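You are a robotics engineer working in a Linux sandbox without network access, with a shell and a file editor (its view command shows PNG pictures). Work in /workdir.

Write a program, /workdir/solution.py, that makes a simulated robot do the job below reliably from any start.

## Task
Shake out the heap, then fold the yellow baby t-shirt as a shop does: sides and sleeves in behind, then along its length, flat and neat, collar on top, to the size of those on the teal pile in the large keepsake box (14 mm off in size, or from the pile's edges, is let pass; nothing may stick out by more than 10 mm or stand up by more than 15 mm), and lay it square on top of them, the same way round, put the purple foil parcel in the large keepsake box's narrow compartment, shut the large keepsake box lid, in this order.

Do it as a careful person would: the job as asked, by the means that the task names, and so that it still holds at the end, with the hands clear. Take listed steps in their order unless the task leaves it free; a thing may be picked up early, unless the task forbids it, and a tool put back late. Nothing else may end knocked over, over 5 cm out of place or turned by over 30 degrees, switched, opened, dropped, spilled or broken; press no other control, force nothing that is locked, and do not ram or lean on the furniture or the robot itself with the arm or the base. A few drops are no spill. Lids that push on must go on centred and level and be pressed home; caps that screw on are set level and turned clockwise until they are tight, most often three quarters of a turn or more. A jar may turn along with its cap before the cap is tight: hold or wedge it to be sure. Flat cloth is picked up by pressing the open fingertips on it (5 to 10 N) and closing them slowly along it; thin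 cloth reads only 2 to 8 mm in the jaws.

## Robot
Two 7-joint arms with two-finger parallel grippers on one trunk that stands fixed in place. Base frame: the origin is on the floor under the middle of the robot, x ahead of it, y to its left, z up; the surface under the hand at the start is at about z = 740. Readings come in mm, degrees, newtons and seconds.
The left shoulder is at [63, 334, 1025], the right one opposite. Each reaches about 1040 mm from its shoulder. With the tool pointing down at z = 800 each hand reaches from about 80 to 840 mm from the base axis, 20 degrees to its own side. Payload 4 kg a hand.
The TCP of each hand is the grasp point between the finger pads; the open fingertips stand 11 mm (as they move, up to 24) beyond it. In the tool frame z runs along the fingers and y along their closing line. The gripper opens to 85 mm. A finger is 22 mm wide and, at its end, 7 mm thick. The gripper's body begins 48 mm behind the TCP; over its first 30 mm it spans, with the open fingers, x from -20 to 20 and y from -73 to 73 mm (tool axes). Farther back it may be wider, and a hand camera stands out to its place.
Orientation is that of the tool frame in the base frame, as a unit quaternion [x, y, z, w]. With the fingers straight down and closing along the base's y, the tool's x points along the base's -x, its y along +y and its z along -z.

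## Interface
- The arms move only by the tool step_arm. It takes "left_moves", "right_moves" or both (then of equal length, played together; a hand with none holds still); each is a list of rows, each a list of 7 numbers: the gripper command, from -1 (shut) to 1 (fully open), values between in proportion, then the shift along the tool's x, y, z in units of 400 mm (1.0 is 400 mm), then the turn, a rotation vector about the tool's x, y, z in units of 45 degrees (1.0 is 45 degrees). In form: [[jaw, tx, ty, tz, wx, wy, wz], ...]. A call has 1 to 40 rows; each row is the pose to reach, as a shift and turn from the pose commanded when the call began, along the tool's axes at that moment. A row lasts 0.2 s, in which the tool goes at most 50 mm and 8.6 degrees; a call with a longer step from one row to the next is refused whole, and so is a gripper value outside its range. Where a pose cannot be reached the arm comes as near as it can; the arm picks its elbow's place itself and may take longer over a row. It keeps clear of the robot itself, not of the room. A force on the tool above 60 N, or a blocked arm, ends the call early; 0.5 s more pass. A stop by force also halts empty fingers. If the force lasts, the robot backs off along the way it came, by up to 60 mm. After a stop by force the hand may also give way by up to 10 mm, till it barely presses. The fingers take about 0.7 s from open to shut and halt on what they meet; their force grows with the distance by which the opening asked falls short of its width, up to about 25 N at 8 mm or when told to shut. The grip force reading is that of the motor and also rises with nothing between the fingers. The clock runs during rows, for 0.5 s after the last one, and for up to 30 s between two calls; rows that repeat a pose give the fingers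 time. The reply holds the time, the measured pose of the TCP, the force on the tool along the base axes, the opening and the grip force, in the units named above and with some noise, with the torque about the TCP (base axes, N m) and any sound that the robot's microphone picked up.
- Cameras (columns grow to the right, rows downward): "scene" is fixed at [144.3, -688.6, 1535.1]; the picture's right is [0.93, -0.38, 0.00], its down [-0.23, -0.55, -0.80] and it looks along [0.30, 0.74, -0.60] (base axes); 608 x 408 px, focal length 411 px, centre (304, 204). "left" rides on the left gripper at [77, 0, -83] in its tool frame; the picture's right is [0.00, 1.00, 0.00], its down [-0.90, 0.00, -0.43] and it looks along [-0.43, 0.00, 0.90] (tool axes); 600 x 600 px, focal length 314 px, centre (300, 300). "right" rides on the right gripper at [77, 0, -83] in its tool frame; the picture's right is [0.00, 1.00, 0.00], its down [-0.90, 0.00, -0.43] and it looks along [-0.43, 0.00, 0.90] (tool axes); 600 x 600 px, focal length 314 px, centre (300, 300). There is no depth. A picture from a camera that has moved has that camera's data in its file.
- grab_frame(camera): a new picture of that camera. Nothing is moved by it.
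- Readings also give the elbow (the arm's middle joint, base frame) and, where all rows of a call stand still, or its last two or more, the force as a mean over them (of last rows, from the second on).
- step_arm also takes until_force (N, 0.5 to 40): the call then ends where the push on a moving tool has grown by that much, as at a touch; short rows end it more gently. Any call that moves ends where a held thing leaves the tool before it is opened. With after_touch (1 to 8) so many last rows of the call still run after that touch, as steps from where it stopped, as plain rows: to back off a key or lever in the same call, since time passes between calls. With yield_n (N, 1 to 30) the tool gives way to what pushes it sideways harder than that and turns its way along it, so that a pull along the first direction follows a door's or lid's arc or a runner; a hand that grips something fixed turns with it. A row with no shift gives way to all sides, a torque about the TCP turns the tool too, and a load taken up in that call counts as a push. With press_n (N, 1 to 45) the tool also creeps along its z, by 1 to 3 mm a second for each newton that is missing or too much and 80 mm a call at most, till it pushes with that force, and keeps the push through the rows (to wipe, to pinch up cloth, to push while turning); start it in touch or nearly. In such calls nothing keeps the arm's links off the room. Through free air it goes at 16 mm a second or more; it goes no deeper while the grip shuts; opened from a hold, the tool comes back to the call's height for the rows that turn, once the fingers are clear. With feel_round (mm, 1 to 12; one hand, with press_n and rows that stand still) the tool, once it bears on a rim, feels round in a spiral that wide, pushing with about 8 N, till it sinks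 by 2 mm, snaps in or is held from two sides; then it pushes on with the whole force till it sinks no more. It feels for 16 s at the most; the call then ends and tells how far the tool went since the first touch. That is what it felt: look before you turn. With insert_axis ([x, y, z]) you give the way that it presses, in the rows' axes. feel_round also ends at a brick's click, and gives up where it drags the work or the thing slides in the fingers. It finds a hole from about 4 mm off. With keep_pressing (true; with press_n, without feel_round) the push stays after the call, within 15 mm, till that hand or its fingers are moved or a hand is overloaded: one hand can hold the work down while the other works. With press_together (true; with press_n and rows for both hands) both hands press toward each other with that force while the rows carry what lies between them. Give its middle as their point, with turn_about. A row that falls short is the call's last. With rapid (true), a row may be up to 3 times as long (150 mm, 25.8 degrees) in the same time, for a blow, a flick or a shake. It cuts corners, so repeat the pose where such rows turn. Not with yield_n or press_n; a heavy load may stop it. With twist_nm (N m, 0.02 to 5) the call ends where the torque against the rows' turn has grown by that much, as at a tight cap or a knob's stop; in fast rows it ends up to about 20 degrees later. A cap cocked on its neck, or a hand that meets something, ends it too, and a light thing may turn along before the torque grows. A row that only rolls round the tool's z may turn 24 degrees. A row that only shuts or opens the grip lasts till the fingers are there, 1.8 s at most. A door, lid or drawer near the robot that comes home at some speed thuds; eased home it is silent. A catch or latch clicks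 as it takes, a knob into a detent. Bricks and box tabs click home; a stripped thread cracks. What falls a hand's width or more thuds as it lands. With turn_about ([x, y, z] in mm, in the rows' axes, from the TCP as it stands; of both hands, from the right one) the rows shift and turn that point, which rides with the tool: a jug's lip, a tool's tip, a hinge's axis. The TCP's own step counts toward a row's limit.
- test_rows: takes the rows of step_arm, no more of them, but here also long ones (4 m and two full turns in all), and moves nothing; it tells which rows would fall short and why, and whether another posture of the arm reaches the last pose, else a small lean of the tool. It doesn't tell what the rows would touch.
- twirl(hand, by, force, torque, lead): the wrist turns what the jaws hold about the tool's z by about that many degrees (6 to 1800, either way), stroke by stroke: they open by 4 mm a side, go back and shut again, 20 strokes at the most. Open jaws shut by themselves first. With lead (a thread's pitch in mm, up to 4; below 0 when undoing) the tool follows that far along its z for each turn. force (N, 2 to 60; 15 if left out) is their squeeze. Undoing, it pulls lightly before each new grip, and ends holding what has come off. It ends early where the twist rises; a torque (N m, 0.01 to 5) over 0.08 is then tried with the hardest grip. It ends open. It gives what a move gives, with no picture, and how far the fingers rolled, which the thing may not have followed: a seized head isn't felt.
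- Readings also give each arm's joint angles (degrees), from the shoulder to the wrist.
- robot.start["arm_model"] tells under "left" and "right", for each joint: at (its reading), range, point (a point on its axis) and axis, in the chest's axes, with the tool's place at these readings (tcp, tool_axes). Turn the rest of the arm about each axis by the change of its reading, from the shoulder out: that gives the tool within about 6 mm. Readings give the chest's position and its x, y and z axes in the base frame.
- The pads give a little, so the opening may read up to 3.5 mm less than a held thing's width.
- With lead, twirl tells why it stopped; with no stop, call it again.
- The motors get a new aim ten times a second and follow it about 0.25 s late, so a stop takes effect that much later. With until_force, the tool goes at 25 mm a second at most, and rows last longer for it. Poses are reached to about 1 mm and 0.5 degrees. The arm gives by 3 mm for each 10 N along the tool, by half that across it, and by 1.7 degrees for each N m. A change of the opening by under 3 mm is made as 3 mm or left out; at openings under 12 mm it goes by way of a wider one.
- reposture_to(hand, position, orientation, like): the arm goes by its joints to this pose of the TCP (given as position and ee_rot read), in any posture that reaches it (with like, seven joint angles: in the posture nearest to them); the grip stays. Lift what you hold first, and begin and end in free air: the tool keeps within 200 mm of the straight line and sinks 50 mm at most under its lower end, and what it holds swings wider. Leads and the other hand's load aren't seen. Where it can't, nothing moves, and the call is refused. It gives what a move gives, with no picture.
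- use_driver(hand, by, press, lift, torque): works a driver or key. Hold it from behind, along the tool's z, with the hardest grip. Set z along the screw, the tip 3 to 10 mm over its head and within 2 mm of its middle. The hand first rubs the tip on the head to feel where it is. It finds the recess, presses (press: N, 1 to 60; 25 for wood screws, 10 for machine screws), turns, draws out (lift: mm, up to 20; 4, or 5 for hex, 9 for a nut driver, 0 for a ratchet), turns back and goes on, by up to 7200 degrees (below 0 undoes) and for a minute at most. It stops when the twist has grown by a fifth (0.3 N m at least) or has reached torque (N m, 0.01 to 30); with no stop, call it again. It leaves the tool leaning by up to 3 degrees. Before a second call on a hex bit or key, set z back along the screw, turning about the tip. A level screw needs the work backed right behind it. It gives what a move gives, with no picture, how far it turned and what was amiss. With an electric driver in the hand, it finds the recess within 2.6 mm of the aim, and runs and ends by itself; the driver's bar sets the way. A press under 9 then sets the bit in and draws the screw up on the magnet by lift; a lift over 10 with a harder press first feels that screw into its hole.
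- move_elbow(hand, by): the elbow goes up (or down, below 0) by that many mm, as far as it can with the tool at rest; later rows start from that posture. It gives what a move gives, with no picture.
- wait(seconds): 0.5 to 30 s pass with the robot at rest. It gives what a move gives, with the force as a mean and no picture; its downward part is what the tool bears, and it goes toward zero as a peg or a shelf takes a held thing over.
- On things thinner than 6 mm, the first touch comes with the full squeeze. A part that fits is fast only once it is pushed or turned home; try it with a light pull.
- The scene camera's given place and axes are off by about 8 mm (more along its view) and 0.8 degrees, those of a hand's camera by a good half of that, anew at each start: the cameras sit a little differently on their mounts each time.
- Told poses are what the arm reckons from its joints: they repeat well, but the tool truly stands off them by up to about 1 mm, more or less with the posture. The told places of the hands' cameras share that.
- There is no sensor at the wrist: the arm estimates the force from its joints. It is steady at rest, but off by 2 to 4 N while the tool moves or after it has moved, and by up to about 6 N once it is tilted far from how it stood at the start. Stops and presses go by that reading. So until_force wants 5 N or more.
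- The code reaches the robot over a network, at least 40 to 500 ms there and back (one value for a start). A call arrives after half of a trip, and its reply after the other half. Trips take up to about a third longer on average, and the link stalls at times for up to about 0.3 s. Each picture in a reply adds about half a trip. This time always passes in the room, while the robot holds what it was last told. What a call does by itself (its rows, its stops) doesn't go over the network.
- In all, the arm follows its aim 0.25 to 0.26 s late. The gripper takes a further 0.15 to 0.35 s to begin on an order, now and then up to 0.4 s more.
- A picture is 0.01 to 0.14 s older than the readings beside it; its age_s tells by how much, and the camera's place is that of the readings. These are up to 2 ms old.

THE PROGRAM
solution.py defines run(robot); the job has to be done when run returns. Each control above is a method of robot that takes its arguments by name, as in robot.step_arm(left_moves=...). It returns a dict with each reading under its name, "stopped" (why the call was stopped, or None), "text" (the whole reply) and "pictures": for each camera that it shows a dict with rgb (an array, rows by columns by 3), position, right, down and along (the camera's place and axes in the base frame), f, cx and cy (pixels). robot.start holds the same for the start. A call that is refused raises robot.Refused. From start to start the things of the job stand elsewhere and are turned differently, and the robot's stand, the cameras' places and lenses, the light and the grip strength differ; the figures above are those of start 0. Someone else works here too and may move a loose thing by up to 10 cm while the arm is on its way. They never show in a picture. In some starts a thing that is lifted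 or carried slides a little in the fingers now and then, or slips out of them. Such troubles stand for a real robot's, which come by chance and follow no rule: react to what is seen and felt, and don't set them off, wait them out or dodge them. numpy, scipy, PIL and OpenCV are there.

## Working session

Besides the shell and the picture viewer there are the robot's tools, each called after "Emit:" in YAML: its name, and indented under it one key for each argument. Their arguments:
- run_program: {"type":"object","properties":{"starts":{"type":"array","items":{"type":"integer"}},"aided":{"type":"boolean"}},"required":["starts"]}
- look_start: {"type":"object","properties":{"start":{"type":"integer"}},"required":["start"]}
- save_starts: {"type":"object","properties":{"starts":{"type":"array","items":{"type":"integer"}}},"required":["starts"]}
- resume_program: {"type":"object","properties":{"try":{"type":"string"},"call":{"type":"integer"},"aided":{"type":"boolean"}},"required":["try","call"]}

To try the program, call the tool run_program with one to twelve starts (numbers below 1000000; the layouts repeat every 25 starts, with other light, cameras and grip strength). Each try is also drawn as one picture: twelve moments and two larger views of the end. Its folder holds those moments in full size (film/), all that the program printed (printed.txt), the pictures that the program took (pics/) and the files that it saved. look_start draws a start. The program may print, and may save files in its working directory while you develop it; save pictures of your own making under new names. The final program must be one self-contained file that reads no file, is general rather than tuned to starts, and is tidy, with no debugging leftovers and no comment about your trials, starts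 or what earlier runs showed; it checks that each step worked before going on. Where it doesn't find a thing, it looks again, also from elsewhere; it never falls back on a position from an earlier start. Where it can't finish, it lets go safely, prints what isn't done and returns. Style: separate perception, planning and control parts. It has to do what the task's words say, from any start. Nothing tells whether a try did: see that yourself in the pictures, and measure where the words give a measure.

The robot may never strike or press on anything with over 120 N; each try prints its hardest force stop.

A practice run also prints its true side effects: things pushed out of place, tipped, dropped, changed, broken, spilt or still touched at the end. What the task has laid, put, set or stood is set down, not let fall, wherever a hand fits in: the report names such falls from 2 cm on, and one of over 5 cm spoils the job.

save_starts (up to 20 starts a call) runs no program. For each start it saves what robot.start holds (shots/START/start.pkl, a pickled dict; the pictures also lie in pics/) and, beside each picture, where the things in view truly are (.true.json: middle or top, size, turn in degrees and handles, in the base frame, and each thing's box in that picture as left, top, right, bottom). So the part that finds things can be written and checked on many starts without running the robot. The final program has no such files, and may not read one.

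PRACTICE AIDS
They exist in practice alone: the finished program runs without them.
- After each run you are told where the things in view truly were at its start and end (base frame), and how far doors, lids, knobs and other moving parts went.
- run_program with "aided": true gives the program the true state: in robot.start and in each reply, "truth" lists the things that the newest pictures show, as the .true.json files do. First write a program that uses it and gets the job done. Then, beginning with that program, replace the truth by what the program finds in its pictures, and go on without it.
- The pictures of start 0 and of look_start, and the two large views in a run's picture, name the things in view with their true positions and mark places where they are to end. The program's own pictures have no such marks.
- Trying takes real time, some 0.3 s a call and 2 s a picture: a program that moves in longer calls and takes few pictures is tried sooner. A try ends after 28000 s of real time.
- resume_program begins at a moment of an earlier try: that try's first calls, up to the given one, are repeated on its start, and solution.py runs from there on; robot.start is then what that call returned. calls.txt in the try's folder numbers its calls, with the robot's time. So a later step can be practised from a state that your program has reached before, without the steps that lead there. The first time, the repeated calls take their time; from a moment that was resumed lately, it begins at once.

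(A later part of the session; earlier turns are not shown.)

```bash
cd /workdir; cat src/p1_see.py
```

```text
# ======================================================================================
# Perception
# ======================================================================================

class Picture:
    """A picture with its camera; `mount` corrects the camera's told place and axes."""

    def __init__(self, raw, mount=np.zeros(6)):
        self.raw = raw
        axes = np.array([raw['right'], raw['down'], raw['along']], float).T
        self.place = np.asarray(raw['position'], float) + axes @ mount[:3]
        self.axes = axes @ Rotation.from_rotvec(mount[3:], degrees=True).as_matrix()
        self.focal = raw['f']
        self.centre = np.array([raw['cx'], raw['cy']]) - .5

    @property
    def rgb(self):
        return np.asarray(self.raw['rgb'], np.float32)[..., :3]

    def project(self, points):
        p = (np.asarray(points, float) - self.place) @ self.axes
        return self.centre + self.focal * p[..., :2] / np.maximum(p[..., 2:], 1e-3)

    def rays(self, pixels):
        p = (np.asarray(pixels, float) - self.centre) / self.focal
        return unit(np.concatenate([p, np.ones_like(p[..., :1])], -1) @ self.axes.T)

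    def on_plane(self, pixels, height):
        rays = self.rays(pixels)
        return self.place + rays * (height - self.place[2]) / rays[..., 2:]

    def sample(self, image, points):
        """The values of an image at a table of points; 0 outside the picture."""
        pixels = self.project(points).astype(np.float32)
        return cv2.remap(image.astype(np.float32), pixels[..., 0], pixels[..., 1], cv2.INTER_LINEAR)

    def log_channels(self):
        return np.log(cv2.GaussianBlur(self.rgb, (0, 0), .8) + 4.).transpose(2, 0, 1)

    def colour(self, name):
        """Mask of one of the scene's colours, from ratios that hold in light and shade."""
        r, g, b = self.log_channels()
        red, warm, lit = r - g, g - b, np.maximum(r, g) > np.log(36.)
        if name == 'purple':
            return (red > .3) & (warm < -.45) & (b > np.log(24.))
        return lit & {'yellow': (red > -.1) & (warm > .42) & (warm - red > .3),
                      'rich yellow': (red > -.1) & (red < .45) & (warm - red > .5),
                      'glare': (g > np.log(232.)) & (warm > .2) & (abs(red) < .1),
                      'print': (red > .55) & (warm > .15),
                      'teal': (red < -.34) & (warm > -.15) & (warm < .3),
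                      'table': (red > -.36) & (red < -.06) & (warm > .05) & (warm < .42),
                      'sheet': (abs(red) < .12) & (abs(warm) < .2) & (g > np.log(95.)),
                      'wood': (red + warm > .26) & (red > .02) & (warm > .05)}[name]

    def unobstructed(self):
        """The part of a hand camera's picture that its open fingers leave free."""
        mask = np.zeros(self.rgb.shape[:2], bool)
        mask[2:int(self.centre[1] + .14 * self.focal), 2:-2] = True
        return mask


class Chart:
    """A level, square-meshed map: columns run along the frame's u, rows along its v."""

    def __init__(self, frame, half_u, half_v, step):
        self.frame, self.step, self.corner = frame, step, -np.array([half_u, half_v], float)
        self.u, self.v = np.meshgrid(np.arange(-half_u, half_u, step), np.arange(-half_v, half_v, step))
        self.points = frame.at(self.u, self.v)

    def mask(self, picture, mask):
        return picture.sample(mask, self.points) > .5

    def place(self, cells):
        uv = self.corner + self.step * np.asarray(cells, float)
        return self.frame.at(uv[..., 0], uv[..., 1])


def disc(radius):
    size = 2 * max(1, int(round(radius))) + 1
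    return cv2.getStructuringElement(cv2.MORPH_ELLIPSE, (size, size))


def morph(mask, operation, radius):
    return cv2.morphologyEx(mask.astype(np.uint8), operation, disc(radius)) > 0


def outline(mask):
    """The outer contour of a mask's largest patch, or None."""
    found, _ = cv2.findContours(mask.astype(np.uint8), cv2.RETR_EXTERNAL, cv2.CHAIN_APPROX_NONE)
    return max(found, key=cv2.contourArea)[:, 0] if found else None


def largest_patch(mask):
    """The largest patch of a mask, with its holes filled."""
    patch, contour = np.zeros(mask.shape, np.uint8), outline(mask)
    if contour is not None:
        cv2.fillPoly(patch, [contour], 1)
    return patch > 0


def grain(grey, fine, coarse):
    """A texture with its shading taken out and its contrast evened."""
    band = cv2.GaussianBlur(grey, (0, 0), fine) - cv2.GaussianBlur(grey, (0, 0), coarse)
    return band / np.sqrt(cv2.GaussianBlur(band ** 2, (0, 0), 1.2 * coarse) + 5e-5)


def table_matches(pictures, table):
    """Spots of the table's grain seen in two pictures: rows of (i, j, pixel i, pixel j, weight)."""
    middle = np.mean([p.place for p in pictures], 0)
    chart = Chart(Frame(np.r_[middle[0] + 60., middle[1], table], 0.), 400, 640, 2.)
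    half, search = 18, 10
    grains, bare = [], []
    for p in pictures:
        grey = p.sample(np.log(p.rgb.mean(2) + 8.), chart.points)
        grains.append(np.pad(grain(grey, 1.3, 5.), half + search))
        mask = morph(chart.mask(p, (p.colour('table') | p.colour('sheet')) & p.unobstructed()), cv2.MORPH_CLOSE, 2)
        bare.append(cv2.erode(mask.astype(np.uint8), np.ones((49, 49)), borderValue=0) > 0)
    rows = []
    for i, j in combinations(range(len(pictures)), 2):
        for r, c in np.argwhere((bare[i] & bare[j])[::14, ::14]) * 14:
            window = np.s_[r:r + 2 * (half + search) + 1, c:c + 2 * (half + search) + 1]
            tile = grains[i][window][search:-search, search:-search]
            score = cv2.matchTemplate(grains[j][window], tile, cv2.TM_CCOEFF_NORMED)
            _, peak, _, (x, y) = cv2.minMaxLoc(score)
            if peak < .35 or not (0 < x < 2 * search and 0 < y < 2 * search):
                continue
            n = score[y - 1:y + 2, x - 1:x + 2]
            twist = (n[2, 2] + n[0, 0] - n[0, 2] - n[2, 0]) / 4
            bend = -np.array([[n[1, 2] + n[1, 0] - 2 * peak, twist], [twist, n[2, 1] + n[0, 1] - 2 * peak]])
            sharpness = np.linalg.eigvalsh(bend)[0]
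            if sharpness > .01:
                shift = [x - search, y - search] + np.linalg.solve(bend, [n[1, 2] - n[1, 0], n[2, 1] - n[0, 1]]) / 2
                rows.append([i, j, *pictures[i].project(chart.place([c, r])),
                             *pictures[j].project(chart.place([c, r] + shift)), np.sqrt(sharpness / (1.05 - peak))])
    return np.array(rows).reshape(-1, 7)


def calibrate_mount(raws, table):
    """How a hand camera truly sits: the correction that makes its views of the table agree."""
    matches = table_matches([Picture(raw) for raw in raws], table)
    spread = np.array([4., 4., 6., .45, .45, .45])

    def disagreement(x):
        spots = np.zeros((2, len(matches), 3))
        for k, raw in enumerate(raws):
            picture = Picture(raw, x * spread)
            for end in (0, 1):
                seen = matches[:, end] == k
                spots[end, seen] = picture.on_plane(matches[seen, 2 + 2 * end:4 + 2 * end], table)
        return np.r_[(2. * (spots[0] - spots[1])[:, :2] * matches[:, 6:]).ravel(), .6 * x]

    return least_squares(disagreement, np.zeros(6), loss='soft_l1', f_scale=.7).x * spread


def find_table(pictures, table):
    """The table top's extent: near and far x, right and left y."""
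    chart = Chart(Frame(np.array([650., 0., table]), 0.), 550, 1200, 3.)
    green = sum(chart.mask(p, p.colour('table') & p.unobstructed()) for p in pictures) > 0
    green = morph(green, cv2.MORPH_OPEN, 4)
    xs, ys = np.flatnonzero(green.sum(0) > 60), np.flatnonzero(green.sum(1) > 40)
    if not len(xs) or not len(ys):
        return None
    (near, right, _), (far, left, _) = chart.place([[xs[0], ys[0]], [xs[-1], ys[-1]]])
    return near, far, right, left


def box_edges(box):
    """Points just inside and just outside the rim's three free edges and the lid's two sides."""
    t = np.linspace(-.9, .9, 25)
    rim = [(-BOX_HALF[0] + 0 * t, BOX_HALF[1] * t, 1., 0.)]
    rim += [(BOX_HALF[0] * t, s * BOX_HALF[1] + 0 * t, 0., -s) for s in (1., -1.)]
    return [np.concatenate([box.at(u + du * d, v + dv * d, BOX_HEIGHT) for u, v, du, dv in rim] +
                           [lid_point(box, 70. + 60. * t, s * (BOX_HALF[1] - d)) for s in (1., -1.)])
            for d in (2.5, -2.5)]


def pile_mask(picture, covered):
    """The pile's top: teal, or yellow once it is covered."""
    teal = picture.colour('teal') & picture.unobstructed()
    return teal | shirt_against_wood(picture) if covered else teal


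def locate_box(pictures, table, covered=False):
    """The open box, roughly: around the pile, turned so that rim and lid fall on wood."""
    chart = Chart(Frame(np.array([600., 0., table + PILE_HEIGHT]), 0.), 400, 900, 3.)
    patches = [largest_patch(morph(chart.mask(p, pile_mask(p, covered)), cv2.MORPH_OPEN, 2)) for p in pictures]
    best = int(np.argmax([patch.sum() for patch in patches]))
    if patches[best].sum() * chart.step ** 2 < .4 * PILE_SIZE.prod():
        return None
    pile, picture = chart.points[patches[best]].mean(0), pictures[best]
    wood = cv2.GaussianBlur(picture.colour('wood') - .5, (0, 0), 2.) * picture.unobstructed()
    t = np.linspace(-1., 1., 15)

    def match(box):
        def ring(grow, height):
            a, b = BOX_HALF + grow
            return np.concatenate([box.at(a * t, b, height), box.at(a * t, -b, height), box.at(-a, b * t, height)])
        lid = lid_point(box, np.array([[20.], [70.], [120.]]), 120. * t).reshape(-1, 3)
        beyond = np.concatenate([ring(18., BOX_HEIGHT), ring(18., 0.)]).reshape(2, -1, 3)
        return (picture.sample(wood, np.array([ring(-6., BOX_HEIGHT), lid])).sum()
                - picture.sample(wood, beyond).min(0).sum())

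    guesses = [Frame(Frame(pile, yaw).at(du, dv, -PILE_HEIGHT), yaw)
               for yaw, du, dv in product(range(-60, 61, 4), range(-24, 25, 12), range(-56, -7, 12))]
    return max(guesses, key=match)


def refine_box(picture, box):
    """The box, finely, from a picture taken over it; None where its edges aren't there."""
    r, _, b = picture.rgb.transpose(2, 0, 1)
    warmth = np.clip((r - b) / (.35 * cv2.GaussianBlur(r, (0, 0), 6.) + 8.), 0., 1.)

    def moved(d):
        return Frame(box.at(d[0], d[1]), box.yaw + d[2] / 2.)

    def contrast(d, image):
        inside, outside = picture.sample(image, np.array(box_edges(moved(d))))
        return -np.mean(inside - outside)

    soft = cv2.GaussianBlur(warmth, (0, 0), 2.5)
    shift = min(product(range(-20, 21, 5), range(-20, 21, 5), range(-12, 13, 4)), key=lambda d: contrast(d, soft))
    for image, reach in ((soft, 3.), (cv2.GaussianBlur(warmth, (0, 0), .8), 1.5)):
        fit = minimize(contrast, shift, (image,), 'Nelder-Mead',
                       options=dict(initial_simplex=shift + reach * np.eye(4, 3), xatol=.1, fatol=1e-3))
        shift = fit.x
    return moved(shift) if fit.fun < -.3 else None


def extent(local):
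    """Low and high bounds in u and v of a patch's points, stray ones left out."""
    return np.percentile(local[:, :2], [.3, 99.7], axis=0)


def find_pile(picture, box):
    """The middle of the pile's top, turned as the box."""
    chart = Chart(Frame(box.at(0., 0., PILE_HEIGHT - 6.), box.yaw), *BOX_HALF, 1.)
    patch = largest_patch(morph(chart.mask(picture, picture.colour('teal')), cv2.MORPH_OPEN, 3))
    if patch.sum() < .6 * PILE_SIZE.prod():
        return None
    return Frame(box.at(*extent(box.local(chart.points[patch])).mean(0), PILE_HEIGHT), box.yaw)


def pile_moved(picture, pile, covered=False):
    """Whether the pile shows well outside the place that it is thought to have."""
    chart = Chart(Frame(pile.at(0., 0., 20. * covered), pile.yaw), 220, 220, 2.)
    patch = largest_patch(morph(chart.mask(picture, pile_mask(picture, covered)), cv2.MORPH_OPEN, 3))
    beyond = (abs(chart.u) > PILE_SIZE[0] / 2 + 18.) | (abs(chart.v) > PILE_SIZE[1] / 2 + 18.)
    return (patch & beyond).sum() * chart.step ** 2 > 1200.


def find_parcel(picture, floor, allowed):
    """The parcel's foot (u along its length), by fitting its silhouette; `allowed` tests places."""
    count, labels, stats, middles = cv2.connectedComponentsWithStats(
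        morph(picture.colour('purple'), cv2.MORPH_CLOSE, 2).astype(np.uint8))
    corners = np.array(list(product((-.5, .5), (-.5, .5), (0., 1.)))) * PARCEL_SIZE
    directions = heading(np.arange(0., 360., 10.))[:, :2].T
    fits = []
    for i in range(1, count):
        middle = picture.on_plane(middles[i], floor + PARCEL_SIZE[2] / 2)
        scale = ((middle - picture.place) @ picture.axes[:, 2]) / picture.focal
        if scale < 0 or not allowed(middle) or not 1500 < stats[i, cv2.CC_STAT_AREA] * scale ** 2 < 9000:
            continue
        seen = (outline(labels == i) @ directions).max(0)

        def gap(p):
            model = picture.project(Frame(np.r_[p[:2], floor], p[2]).at(*corners.T))
            return ((model @ directions).max(0) - seen) * scale + p[3]

        fit = min((least_squares(gap, [*middle[:2], yaw, 0.], loss='soft_l1') for yaw in (0., 60., 120.)),
                  key=lambda f: f.cost)
        fits.append((np.sqrt(np.mean(fit.fun ** 2)) + abs(fit.x[3]) / 3., Frame(np.r_[fit.x[:2], floor], fit.x[2])))
    error, parcel = min(fits, key=lambda f: f[0], default=(np.inf, None))
    return parcel if error < 5. else None


def parcel_in_slot(picture, slot):
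    """Whether the parcel lies flat within the narrow compartment."""
    chart = Chart(Frame(slot.at(0., 0., PARCEL_SIZE[2] - 4.), slot.yaw), 160, 80, 1.)
    patch = largest_patch(morph(chart.mask(picture, picture.colour('purple')), cv2.MORPH_CLOSE, 3))
    return (patch.sum() > .7 * PARCEL_SIZE[:2].prod()
            and np.all(abs(extent(slot.local(chart.points[patch]))) < (BOX_HALF[0] - BOX_WALL, SLOT_WIDTH / 2 + 4.)))


def lid_is_shut(picture, box):
    chart = Chart(Frame(box.at(0., 0., BOX_HEIGHT + LID_THICKNESS), box.yaw), *(BOX_HALF - 12.), 3.)
    return chart.mask(picture, pile_mask(picture, True) | picture.colour('purple')).mean() < .02


def shirt_mask(picture):
    """The yellow shirt, with the print and the washed-out patches that adjoin it."""
    yellow = morph(picture.colour('yellow'), cv2.MORPH_OPEN, 1)
    either = yellow | picture.colour('print') | picture.colour('glare')
    either |= picture.colour('wood') & morph(picture.colour('print'), cv2.MORPH_DILATE, 4)
    _, labels = cv2.connectedComponents(either.astype(np.uint8))
    return np.isin(labels, np.unique(labels[yellow])) & either


def shirt_against_wood(picture):
    """The shirt in or on the box, whose wood is of a weaker or darker yellow."""
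    r, g, b = picture.log_channels()
    strength = 2 * g - r - b
    core = largest_patch(morph(picture.colour('yellow') & (strength > .38) & picture.unobstructed(), cv2.MORPH_OPEN, 5))
    if not core.any():
        return core
    cloth = (strength > .62 * np.median(strength[core])) & (g > np.median(g[core]) - 1.) & picture.colour('yellow')
    cloth = morph(cloth | picture.colour('glare'), cv2.MORPH_OPEN, 2)
    return largest_patch(cloth | picture.colour('print') & morph(cloth, cv2.MORPH_CLOSE, 18))


def inside_box(box, points, margin=0.):
    return np.all(abs(box.local(points)[..., :2]) < BOX_HALF + margin, -1)


def box_silhouette(picture, box):
    """The part of a picture that the box and its open lid take up."""
    mask = np.zeros(picture.rgb.shape[:2], np.uint8)
    t = np.linspace(0., 1., 7)
    u, v, h = np.meshgrid(BOX_HALF[0] * (2 * t - 1), BOX_HALF[1] * (2 * t - 1), [0., BOX_HEIGHT])
    for points in (box.at(u, v, h).reshape(-1, 3), lid_point(box, LID_LENGTH * t[:, None], v[:, 0, 0]).reshape(-1, 3)):
        points = points[unit(points - picture.place) @ picture.axes[:, 2] > .2]
        if len(points) > 2:
            cv2.fillConvexPoly(mask, cv2.convexHull(picture.project(points).astype(np.int32)), 1)
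    return morph(mask, cv2.MORPH_DILATE, 2)


def locate_shirt(pictures, table, bounds, box):
    """Roughly where the shirt lies on the table."""
    near, far, right, left = bounds
    chart = Chart(Frame(np.array([(near + far) / 2, (right + left) / 2, table + 20.]), 0.),
                  (far - near) / 2, (left - right) / 2, 3.)
    patches = [largest_patch(morph(chart.mask(p, shirt_mask(p) & ~box_silhouette(p, box)), cv2.MORPH_OPEN, 4))
               for p in pictures]
    patch = max(patches, key=np.sum)
    return chart.points[patch].mean(0) - 20. * UP if patch.sum() * chart.step ** 2 > 9000 else None


class Footprint:
    """The shirt's outline on the table: what all the pictures agree to be cloth."""

    def __init__(self, pictures, middle, bounds, box):
        self.pictures = pictures
        self.chart = chart = Chart(Frame(middle + 4. * UP, 0.), 360, 360, 1.)
        agreed, seen = np.ones(chart.u.shape, bool), np.zeros(chart.u.shape, bool)
        printed = np.zeros(chart.u.shape, bool)
        for p in pictures:
            free = p.unobstructed() & ~box_silhouette(p, box)
            view = chart.mask(p, free)
            agreed &= chart.mask(p, shirt_mask(p)) | ~view
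            seen |= view
            printed |= chart.mask(p, p.colour('print') & free)
        x, y = chart.points[..., 0], chart.points[..., 1]
        on_table = (x > bounds[0] - 25) & (y > bounds[2] - 10) & (y < bounds[3] + 10)
        self.mask = largest_patch(morph(morph(agreed & seen & on_table, cv2.MORPH_CLOSE, 2), cv2.MORPH_OPEN, 2))
        self.area = self.mask.sum()
        if self.area < 6000:
            raise Setback('the shirt is not where it was')
        self.cut_off = (morph(self.mask, cv2.MORPH_DILATE, 4) & ~seen).sum() > 60
        self.print_area = (printed & self.mask).sum()
        self.middle = chart.points[self.mask].mean(0) - 4. * UP
        self.rim = resample(chart.place(outline(self.mask))) - 4. * UP
        self.depths = distance_transform_edt(self.mask) - distance_transform_edt(~self.mask)

    def depth(self, points):
        """How far inside the outline the points lie; below 0 outside."""
        cells = (self.chart.frame.local(points)[..., :2] - self.chart.corner) / self.chart.step
        return map_coordinates(self.depths, [cells[..., 1], cells[..., 0]], order=1, mode='nearest')

    def covers(self, points):
        return self.depth(points) > 0


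def resample(loop):
    """A closed line, smoothed, as points 1 mm apart, running counter-clockwise."""
    loop = np.mean([np.roll(loop, k, 0) for k in range(-2, 3)], 0)
    if np.cross(loop, np.roll(loop, -1, 0))[:, 2].sum() < 0:
        loop = loop[::-1]
    closed = np.vstack([loop, loop[:1]])
    run = np.r_[0., np.cumsum(length(np.diff(closed, axis=0)))]
    return np.stack([np.interp(np.arange(0., run[-1]), run, c) for c in closed.T], 1)


def sharp_corners(rim, arm, least):
    """Indices of the convex corners that turn by at least so many degrees within `arm` mm."""
    turn = wrap(bearing(np.roll(rim, -arm, 0) - rim) - bearing(rim - np.roll(rim, arm, 0)))
    peak = turn >= np.max([np.roll(turn, k) for k in range(-arm, arm + 1)], 0)
    return np.flatnonzero(peak & (turn > least))


def heap_cuffs(footprint):
    """The two likeliest cuffs of a crumpled shirt, the right-hand one first.

    A cuff in plain view is a short, straight edge between two sharp corners, far out from the
    middle; the other one is taken to be the point of the outline farthest from it.
    """
    rim = footprint.rim
    reach = length(rim - footprint.middle)
    cuffs = [(reach[i] + reach[j], i if reach[i] > reach[j] else j, (rim[i] + rim[j]) / 2)
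             for i, j in permutations(sharp_corners(rim, 10, 50.), 2)
             if 40 < length(rim[i] - rim[j]) < 85 and (j - i) % len(rim) < 1.25 * length(rim[i] - rim[j])]
    _, corner, middle = max(cuffs, key=lambda c: c[0], default=(0., reach.argmax(), rim[reach.argmax()]))
    return sorted([rim[corner], rim[length(rim - middle).argmax()]], key=lambda p: p[1])


def hanging_cloth(picture):
    cloth = picture.colour('yellow') & morph(picture.colour('rich yellow'), cv2.MORPH_DILATE, 6)
    return largest_patch(morph(morph(cloth, cv2.MORPH_CLOSE, 2), cv2.MORPH_OPEN, 4))


def hanging_tips(pictures, grip):
    """The low ends of a shirt that hangs from `grip`: where dips of its outline meet in all pictures."""
    sightings = []
    for p in pictures:
        cloth = hanging_cloth(p)
        bottom = np.pad((cloth * np.arange(len(cloth))[:, None]).max(0), 1)
        dips = find_peaks(bottom, height=bottom.max() - 60, prominence=5, distance=25)[0]
        columns = np.arange(len(bottom))
        sightings.append([p.rays([columns[(abs(columns - c) < 30) & (bottom > bottom[c] - 12)].mean() - 1., bottom[c]])
                          for c in dips])
    places, meetings = np.array([p.place for p in pictures]), []
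    for choice in product(*[range(len(rays)) for rays in sightings]):
        across = np.array([np.eye(3) - np.outer(rays[k], rays[k]) for rays, k in zip(sightings, choice)])
        tip = np.linalg.solve(across.sum(0), np.einsum('nij,nj->i', across, places))
        miss = length(np.einsum('nij,nj->ni', across, tip - places)).max()
        if miss < 16. and length((tip - grip)[:2]) < 125. and 270. < grip[2] - tip[2] < 395.:
            meetings.append((miss + length((tip - grip)[:2] - (0., 25.)) / 20., tip))
    tips = []
    for _, tip in sorted(meetings, key=lambda m: m[0]):
        if all(abs(tip[0] - other[0]) > 40. or abs(tip[1] - other[1]) > 70. for other in tips):
            tips.append(tip)
    return tips[:2]


def find_hem(footprint):
    """The hem as (frame at its middle with u into the shirt, width), or None."""
    rim, best = footprint.rim, (.5, None)
    u, v = np.meshgrid(np.linspace(20., 140., 9), np.linspace(-.42, .42, 11))
    for i, j in permutations(sharp_corners(rim, 16, 32.), 2):
        width = length(rim[j] - rim[i])
        if not 190 < width < 290 or (j - i) % len(rim) > 1.3 * width:
            continue
        hem = Frame((rim[i] + rim[j]) / 2, bearing(rim[j] - rim[i]) + 90.)
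        edge = hem.local(np.roll(rim, -i, 0)[:(j - i) % len(rim)])[:, 0]
        beside = max(footprint.covers(hem.at(u[0], s * (width / 2 + 45.))).mean() for s in (1, -1))
        score = (footprint.covers(hem.at(u, v * width)).mean() - beside
                 - abs(width - SHIRT_WIDTH) / 300. - abs(edge).max() / 65.)
        if score > best[0]:
            best = (score, (hem, width))
    return best[1]


class FlatShirt:
    """A spread shirt, in a frame between the collar's tips with u toward the hem.

    Its flaw is above 1 where a part of it is turned over or rucked up too much for a neat fold.
    """
    TOP = np.array([[12., 0.], [10., 16.], [5., 32.], [1., 45.], [11., 62.], [21., 80.], [31., 98.]])
    FLANK = np.c_[np.linspace(175., 315., 6), np.full(6, SHIRT_WIDTH / 2)]

    def __init__(self, footprint, hem, width):
        self.footprint = footprint
        half = np.vstack([self.TOP, self.FLANK])
        model = np.vstack([half, half * [1, -1]])
        depth = hem.local(footprint.rim)[:, 0].max()
        guess = Frame(hem.at(depth, 0.), wrap(hem.yaw + 180.))

        def moved(d):
            return Frame(guess.at(d[0], d[1]), guess.yaw + d[2] / 4.)

        def gaps(d):
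            return footprint.depth(moved(d).at(*model.T))

        fit = least_squares(gaps, np.zeros(3), loss='soft_l1', f_scale=3.,
                            jac=lambda d: np.stack([(gaps(d + e) - gaps(d - e)) / 2 for e in np.eye(3)], 1))
        self.frame = moved(fit.x)
        sleeve = min(abs(extreme(footprint, self.frame, 0., side, (30., 200.))[1]) for side in (1, -1))
        self.flaw = max(np.sort(abs(fit.fun))[-3] / 11., (SHIRT_LENGTH - depth) / 18., (SHIRT_WIDTH - width) / 24.,
                        (SHIRT_SPAN / 2 - sleeve) / 48.)


def extreme(footprint, frame, du, dv, u_range=(-np.inf, np.inf)):
    """The outline's farthest point in a direction, as (u, v) in the frame."""
    rim = frame.local(footprint.rim)[:, :2]
    rim = rim[(rim[:, 0] > u_range[0]) & (rim[:, 0] < u_range[1])]
    reach = rim @ unit(np.array([du, dv], float))
    return rim[reach > reach.max() - 1.5].mean(0)


def reach_across(footprint, frame, side, u):
    """How far the outline reaches to one side of the frame's u axis, at each u."""
    v = np.arange(0., 220.)
    return np.where(footprint.covers(frame.at(np.asarray(u)[..., None], side * v)), v, 0.).max(-1)


def reach_along(footprint, frame, v):
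    """How far the outline reaches along the frame's u axis, in a finger's width about v."""
    u = np.arange(0., 420.)
    return np.where(footprint.covers(frame.at(u, v + np.array([[-8.], [0.], [8.]]))), u, 0.).max(1).mean()


def edge_line(footprint, frame, side, u_range):
    """The outline's edge on one side of the frame's u axis, as (slope, v at u = 0)."""
    rim = frame.local(footprint.rim)
    rim = rim[(rim[:, 0] > u_range[0]) & (rim[:, 0] < u_range[1]) & (side * rim[:, 1] > 0)]
    if len(rim) < 20:
        raise Setback('the shirt has lost its shape')
    return least_squares(lambda line: np.polyval(line, rim[:, 0]) - rim[:, 1], [0., np.median(rim[:, 1])],
                         loss='soft_l1', f_scale=3.).x


def strip_frame(footprint, frame, u_range=(45., 310.)):
    """The frame along the middle of a shirt whose sides are folded, from the collar's end."""
    slope, offset = np.mean([edge_line(footprint, frame, side, u_range) for side in (1, -1)], 0)
    middle = Frame(frame.at(0., offset), frame.yaw + np.degrees(np.arctan(slope)))
    return Frame(middle.at(np.mean([extreme(footprint, middle, -1., .25 * side)[0] for side in (1, -1)]), 0.), middle.yaw)


def cloth_surface(pictures, masks, frame, half, heights, step=1.5):
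    """Points (u, v, height) of the cloth's top, found where its grain agrees in all the pictures."""
    chart = Chart(frame, *half, step)
    layers = [np.dstack([grain(np.log(p.rgb[..., :2].mean(2) + 8.), .7, 3.), mask]) for p, mask in zip(pictures, masks)]
    scores = []
    for height in heights:
        seen = [p.sample(layer, chart.points + height * UP) for p, layer in zip(pictures, layers)]
        match = np.mean([a[..., 0] * b[..., 0] for a, b in combinations(seen, 2)], 0)
        scores.append(np.where(np.min(seen, 0)[..., 1] > .5, cv2.GaussianBlur(match, (0, 0), 5. / step), -1.))
    best = cv2.medianBlur(np.argmax(scores, 0).astype(np.uint8), 5)
    rough = cv2.morphologyEx(heights[best].astype(np.float32), cv2.MORPH_GRADIENT, disc(2)) > 14.
    sure = morph((np.max(scores, 0) > .25) & ~rough, cv2.MORPH_OPEN, 3)
    return np.c_[chart.u[sure], chart.v[sure], heights[best[sure]]]


def nearest_cloth(pictures, strip, v):
    """The least u at which cloth shows on the table about that v, between hands that have lifted it."""
    u = np.arange(-20., 140., 2.)
    points = strip.at(u, v + np.linspace(-20., 10., 4)[:, None] * np.sign(v), 5.)
    seen = np.max([p.sample(p.colour('yellow'), points).mean(0) for p in pictures], 0) > .45
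    return u[seen].min(initial=u[-1])


class Stack:
    """The shirt as it lies in the box, measured in the pile's frame."""
    LIMITS = {'size': 14., 'overhang': 10., 'shortfall': 14., 'sticking out': 10., 'standing up': 15., 'shape': 1.}

    def __init__(self, pictures, pile):
        masks = [shirt_against_wood(p) for p in pictures]
        chart = Chart(Frame(pile.at(0., 0., 15.), pile.yaw), 170, 170, 1.)
        patch = largest_patch(np.all([chart.mask(p, mask) for p, mask in zip(pictures, masks)], 0))
        self.surface = cloth_surface(pictures, masks, pile, (120., 120.), np.arange(-9., 80., 1.5))
        if patch.sum() < 3000 or len(self.surface) < 300:
            raise Setback('the shirt is not on the pile')
        cells = np.c_[chart.u[patch], chart.v[patch]]
        self.bounds = np.array([cells.min(0), cells.max(0)])
        size = self.bounds[1] - self.bounds[0]
        beyond = self.bounds * [[-1.], [1.]] - PILE_SIZE / 2
        edges = [np.where(patch, -chart.u, -np.inf).max(1), *(np.where(patch, s * chart.v, -np.inf).max(0) for s in (1, -1))]
        printed = chart.mask(pictures[1], pictures[1].colour('print')) & patch
        front_up = printed.sum() > 600 and length(np.array([chart.u[printed].mean() + 32., chart.v[printed].mean()])) < 30.
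        self.top, self.level = np.percentile(self.surface[:, 2], [99.5, 50.])
        self.errors = {'size': abs(size - PILE_SIZE).max(), 'overhang': beyond.max(), 'shortfall': -beyond.min(),
                       'sticking out': max(edge.max() - np.percentile(edge[np.isfinite(edge)], 65.) for edge in edges),
                       'standing up': self.top - min(self.level, SHIRT_THICKNESS),
                       'shape': (1. - patch.sum() / size.prod()) / .2 if front_up else 9.}

    def flaws(self):
        """Each error as a share of what is let pass."""
        return {name: error / self.LIMITS[name] for name, error in self.errors.items()}

    def bumps(self, above, reach):
        """The places, well apart and within reach of the middle, where the cloth is higher than that."""
        spots, rest = [], self.surface[self.surface[:, 2] > above]
        while len(rest) > 25 and len(spots) < 6:
            peak = rest[rest[:, 2] > rest[:, 2].max() - 2.]
            spot = peak[length(peak - np.median(peak, 0)).argmin(), :2]
            spots.append(np.clip(spot, *reach))
            rest = rest[length(rest[:, :2] - spot) > 32.]
        return spots
```

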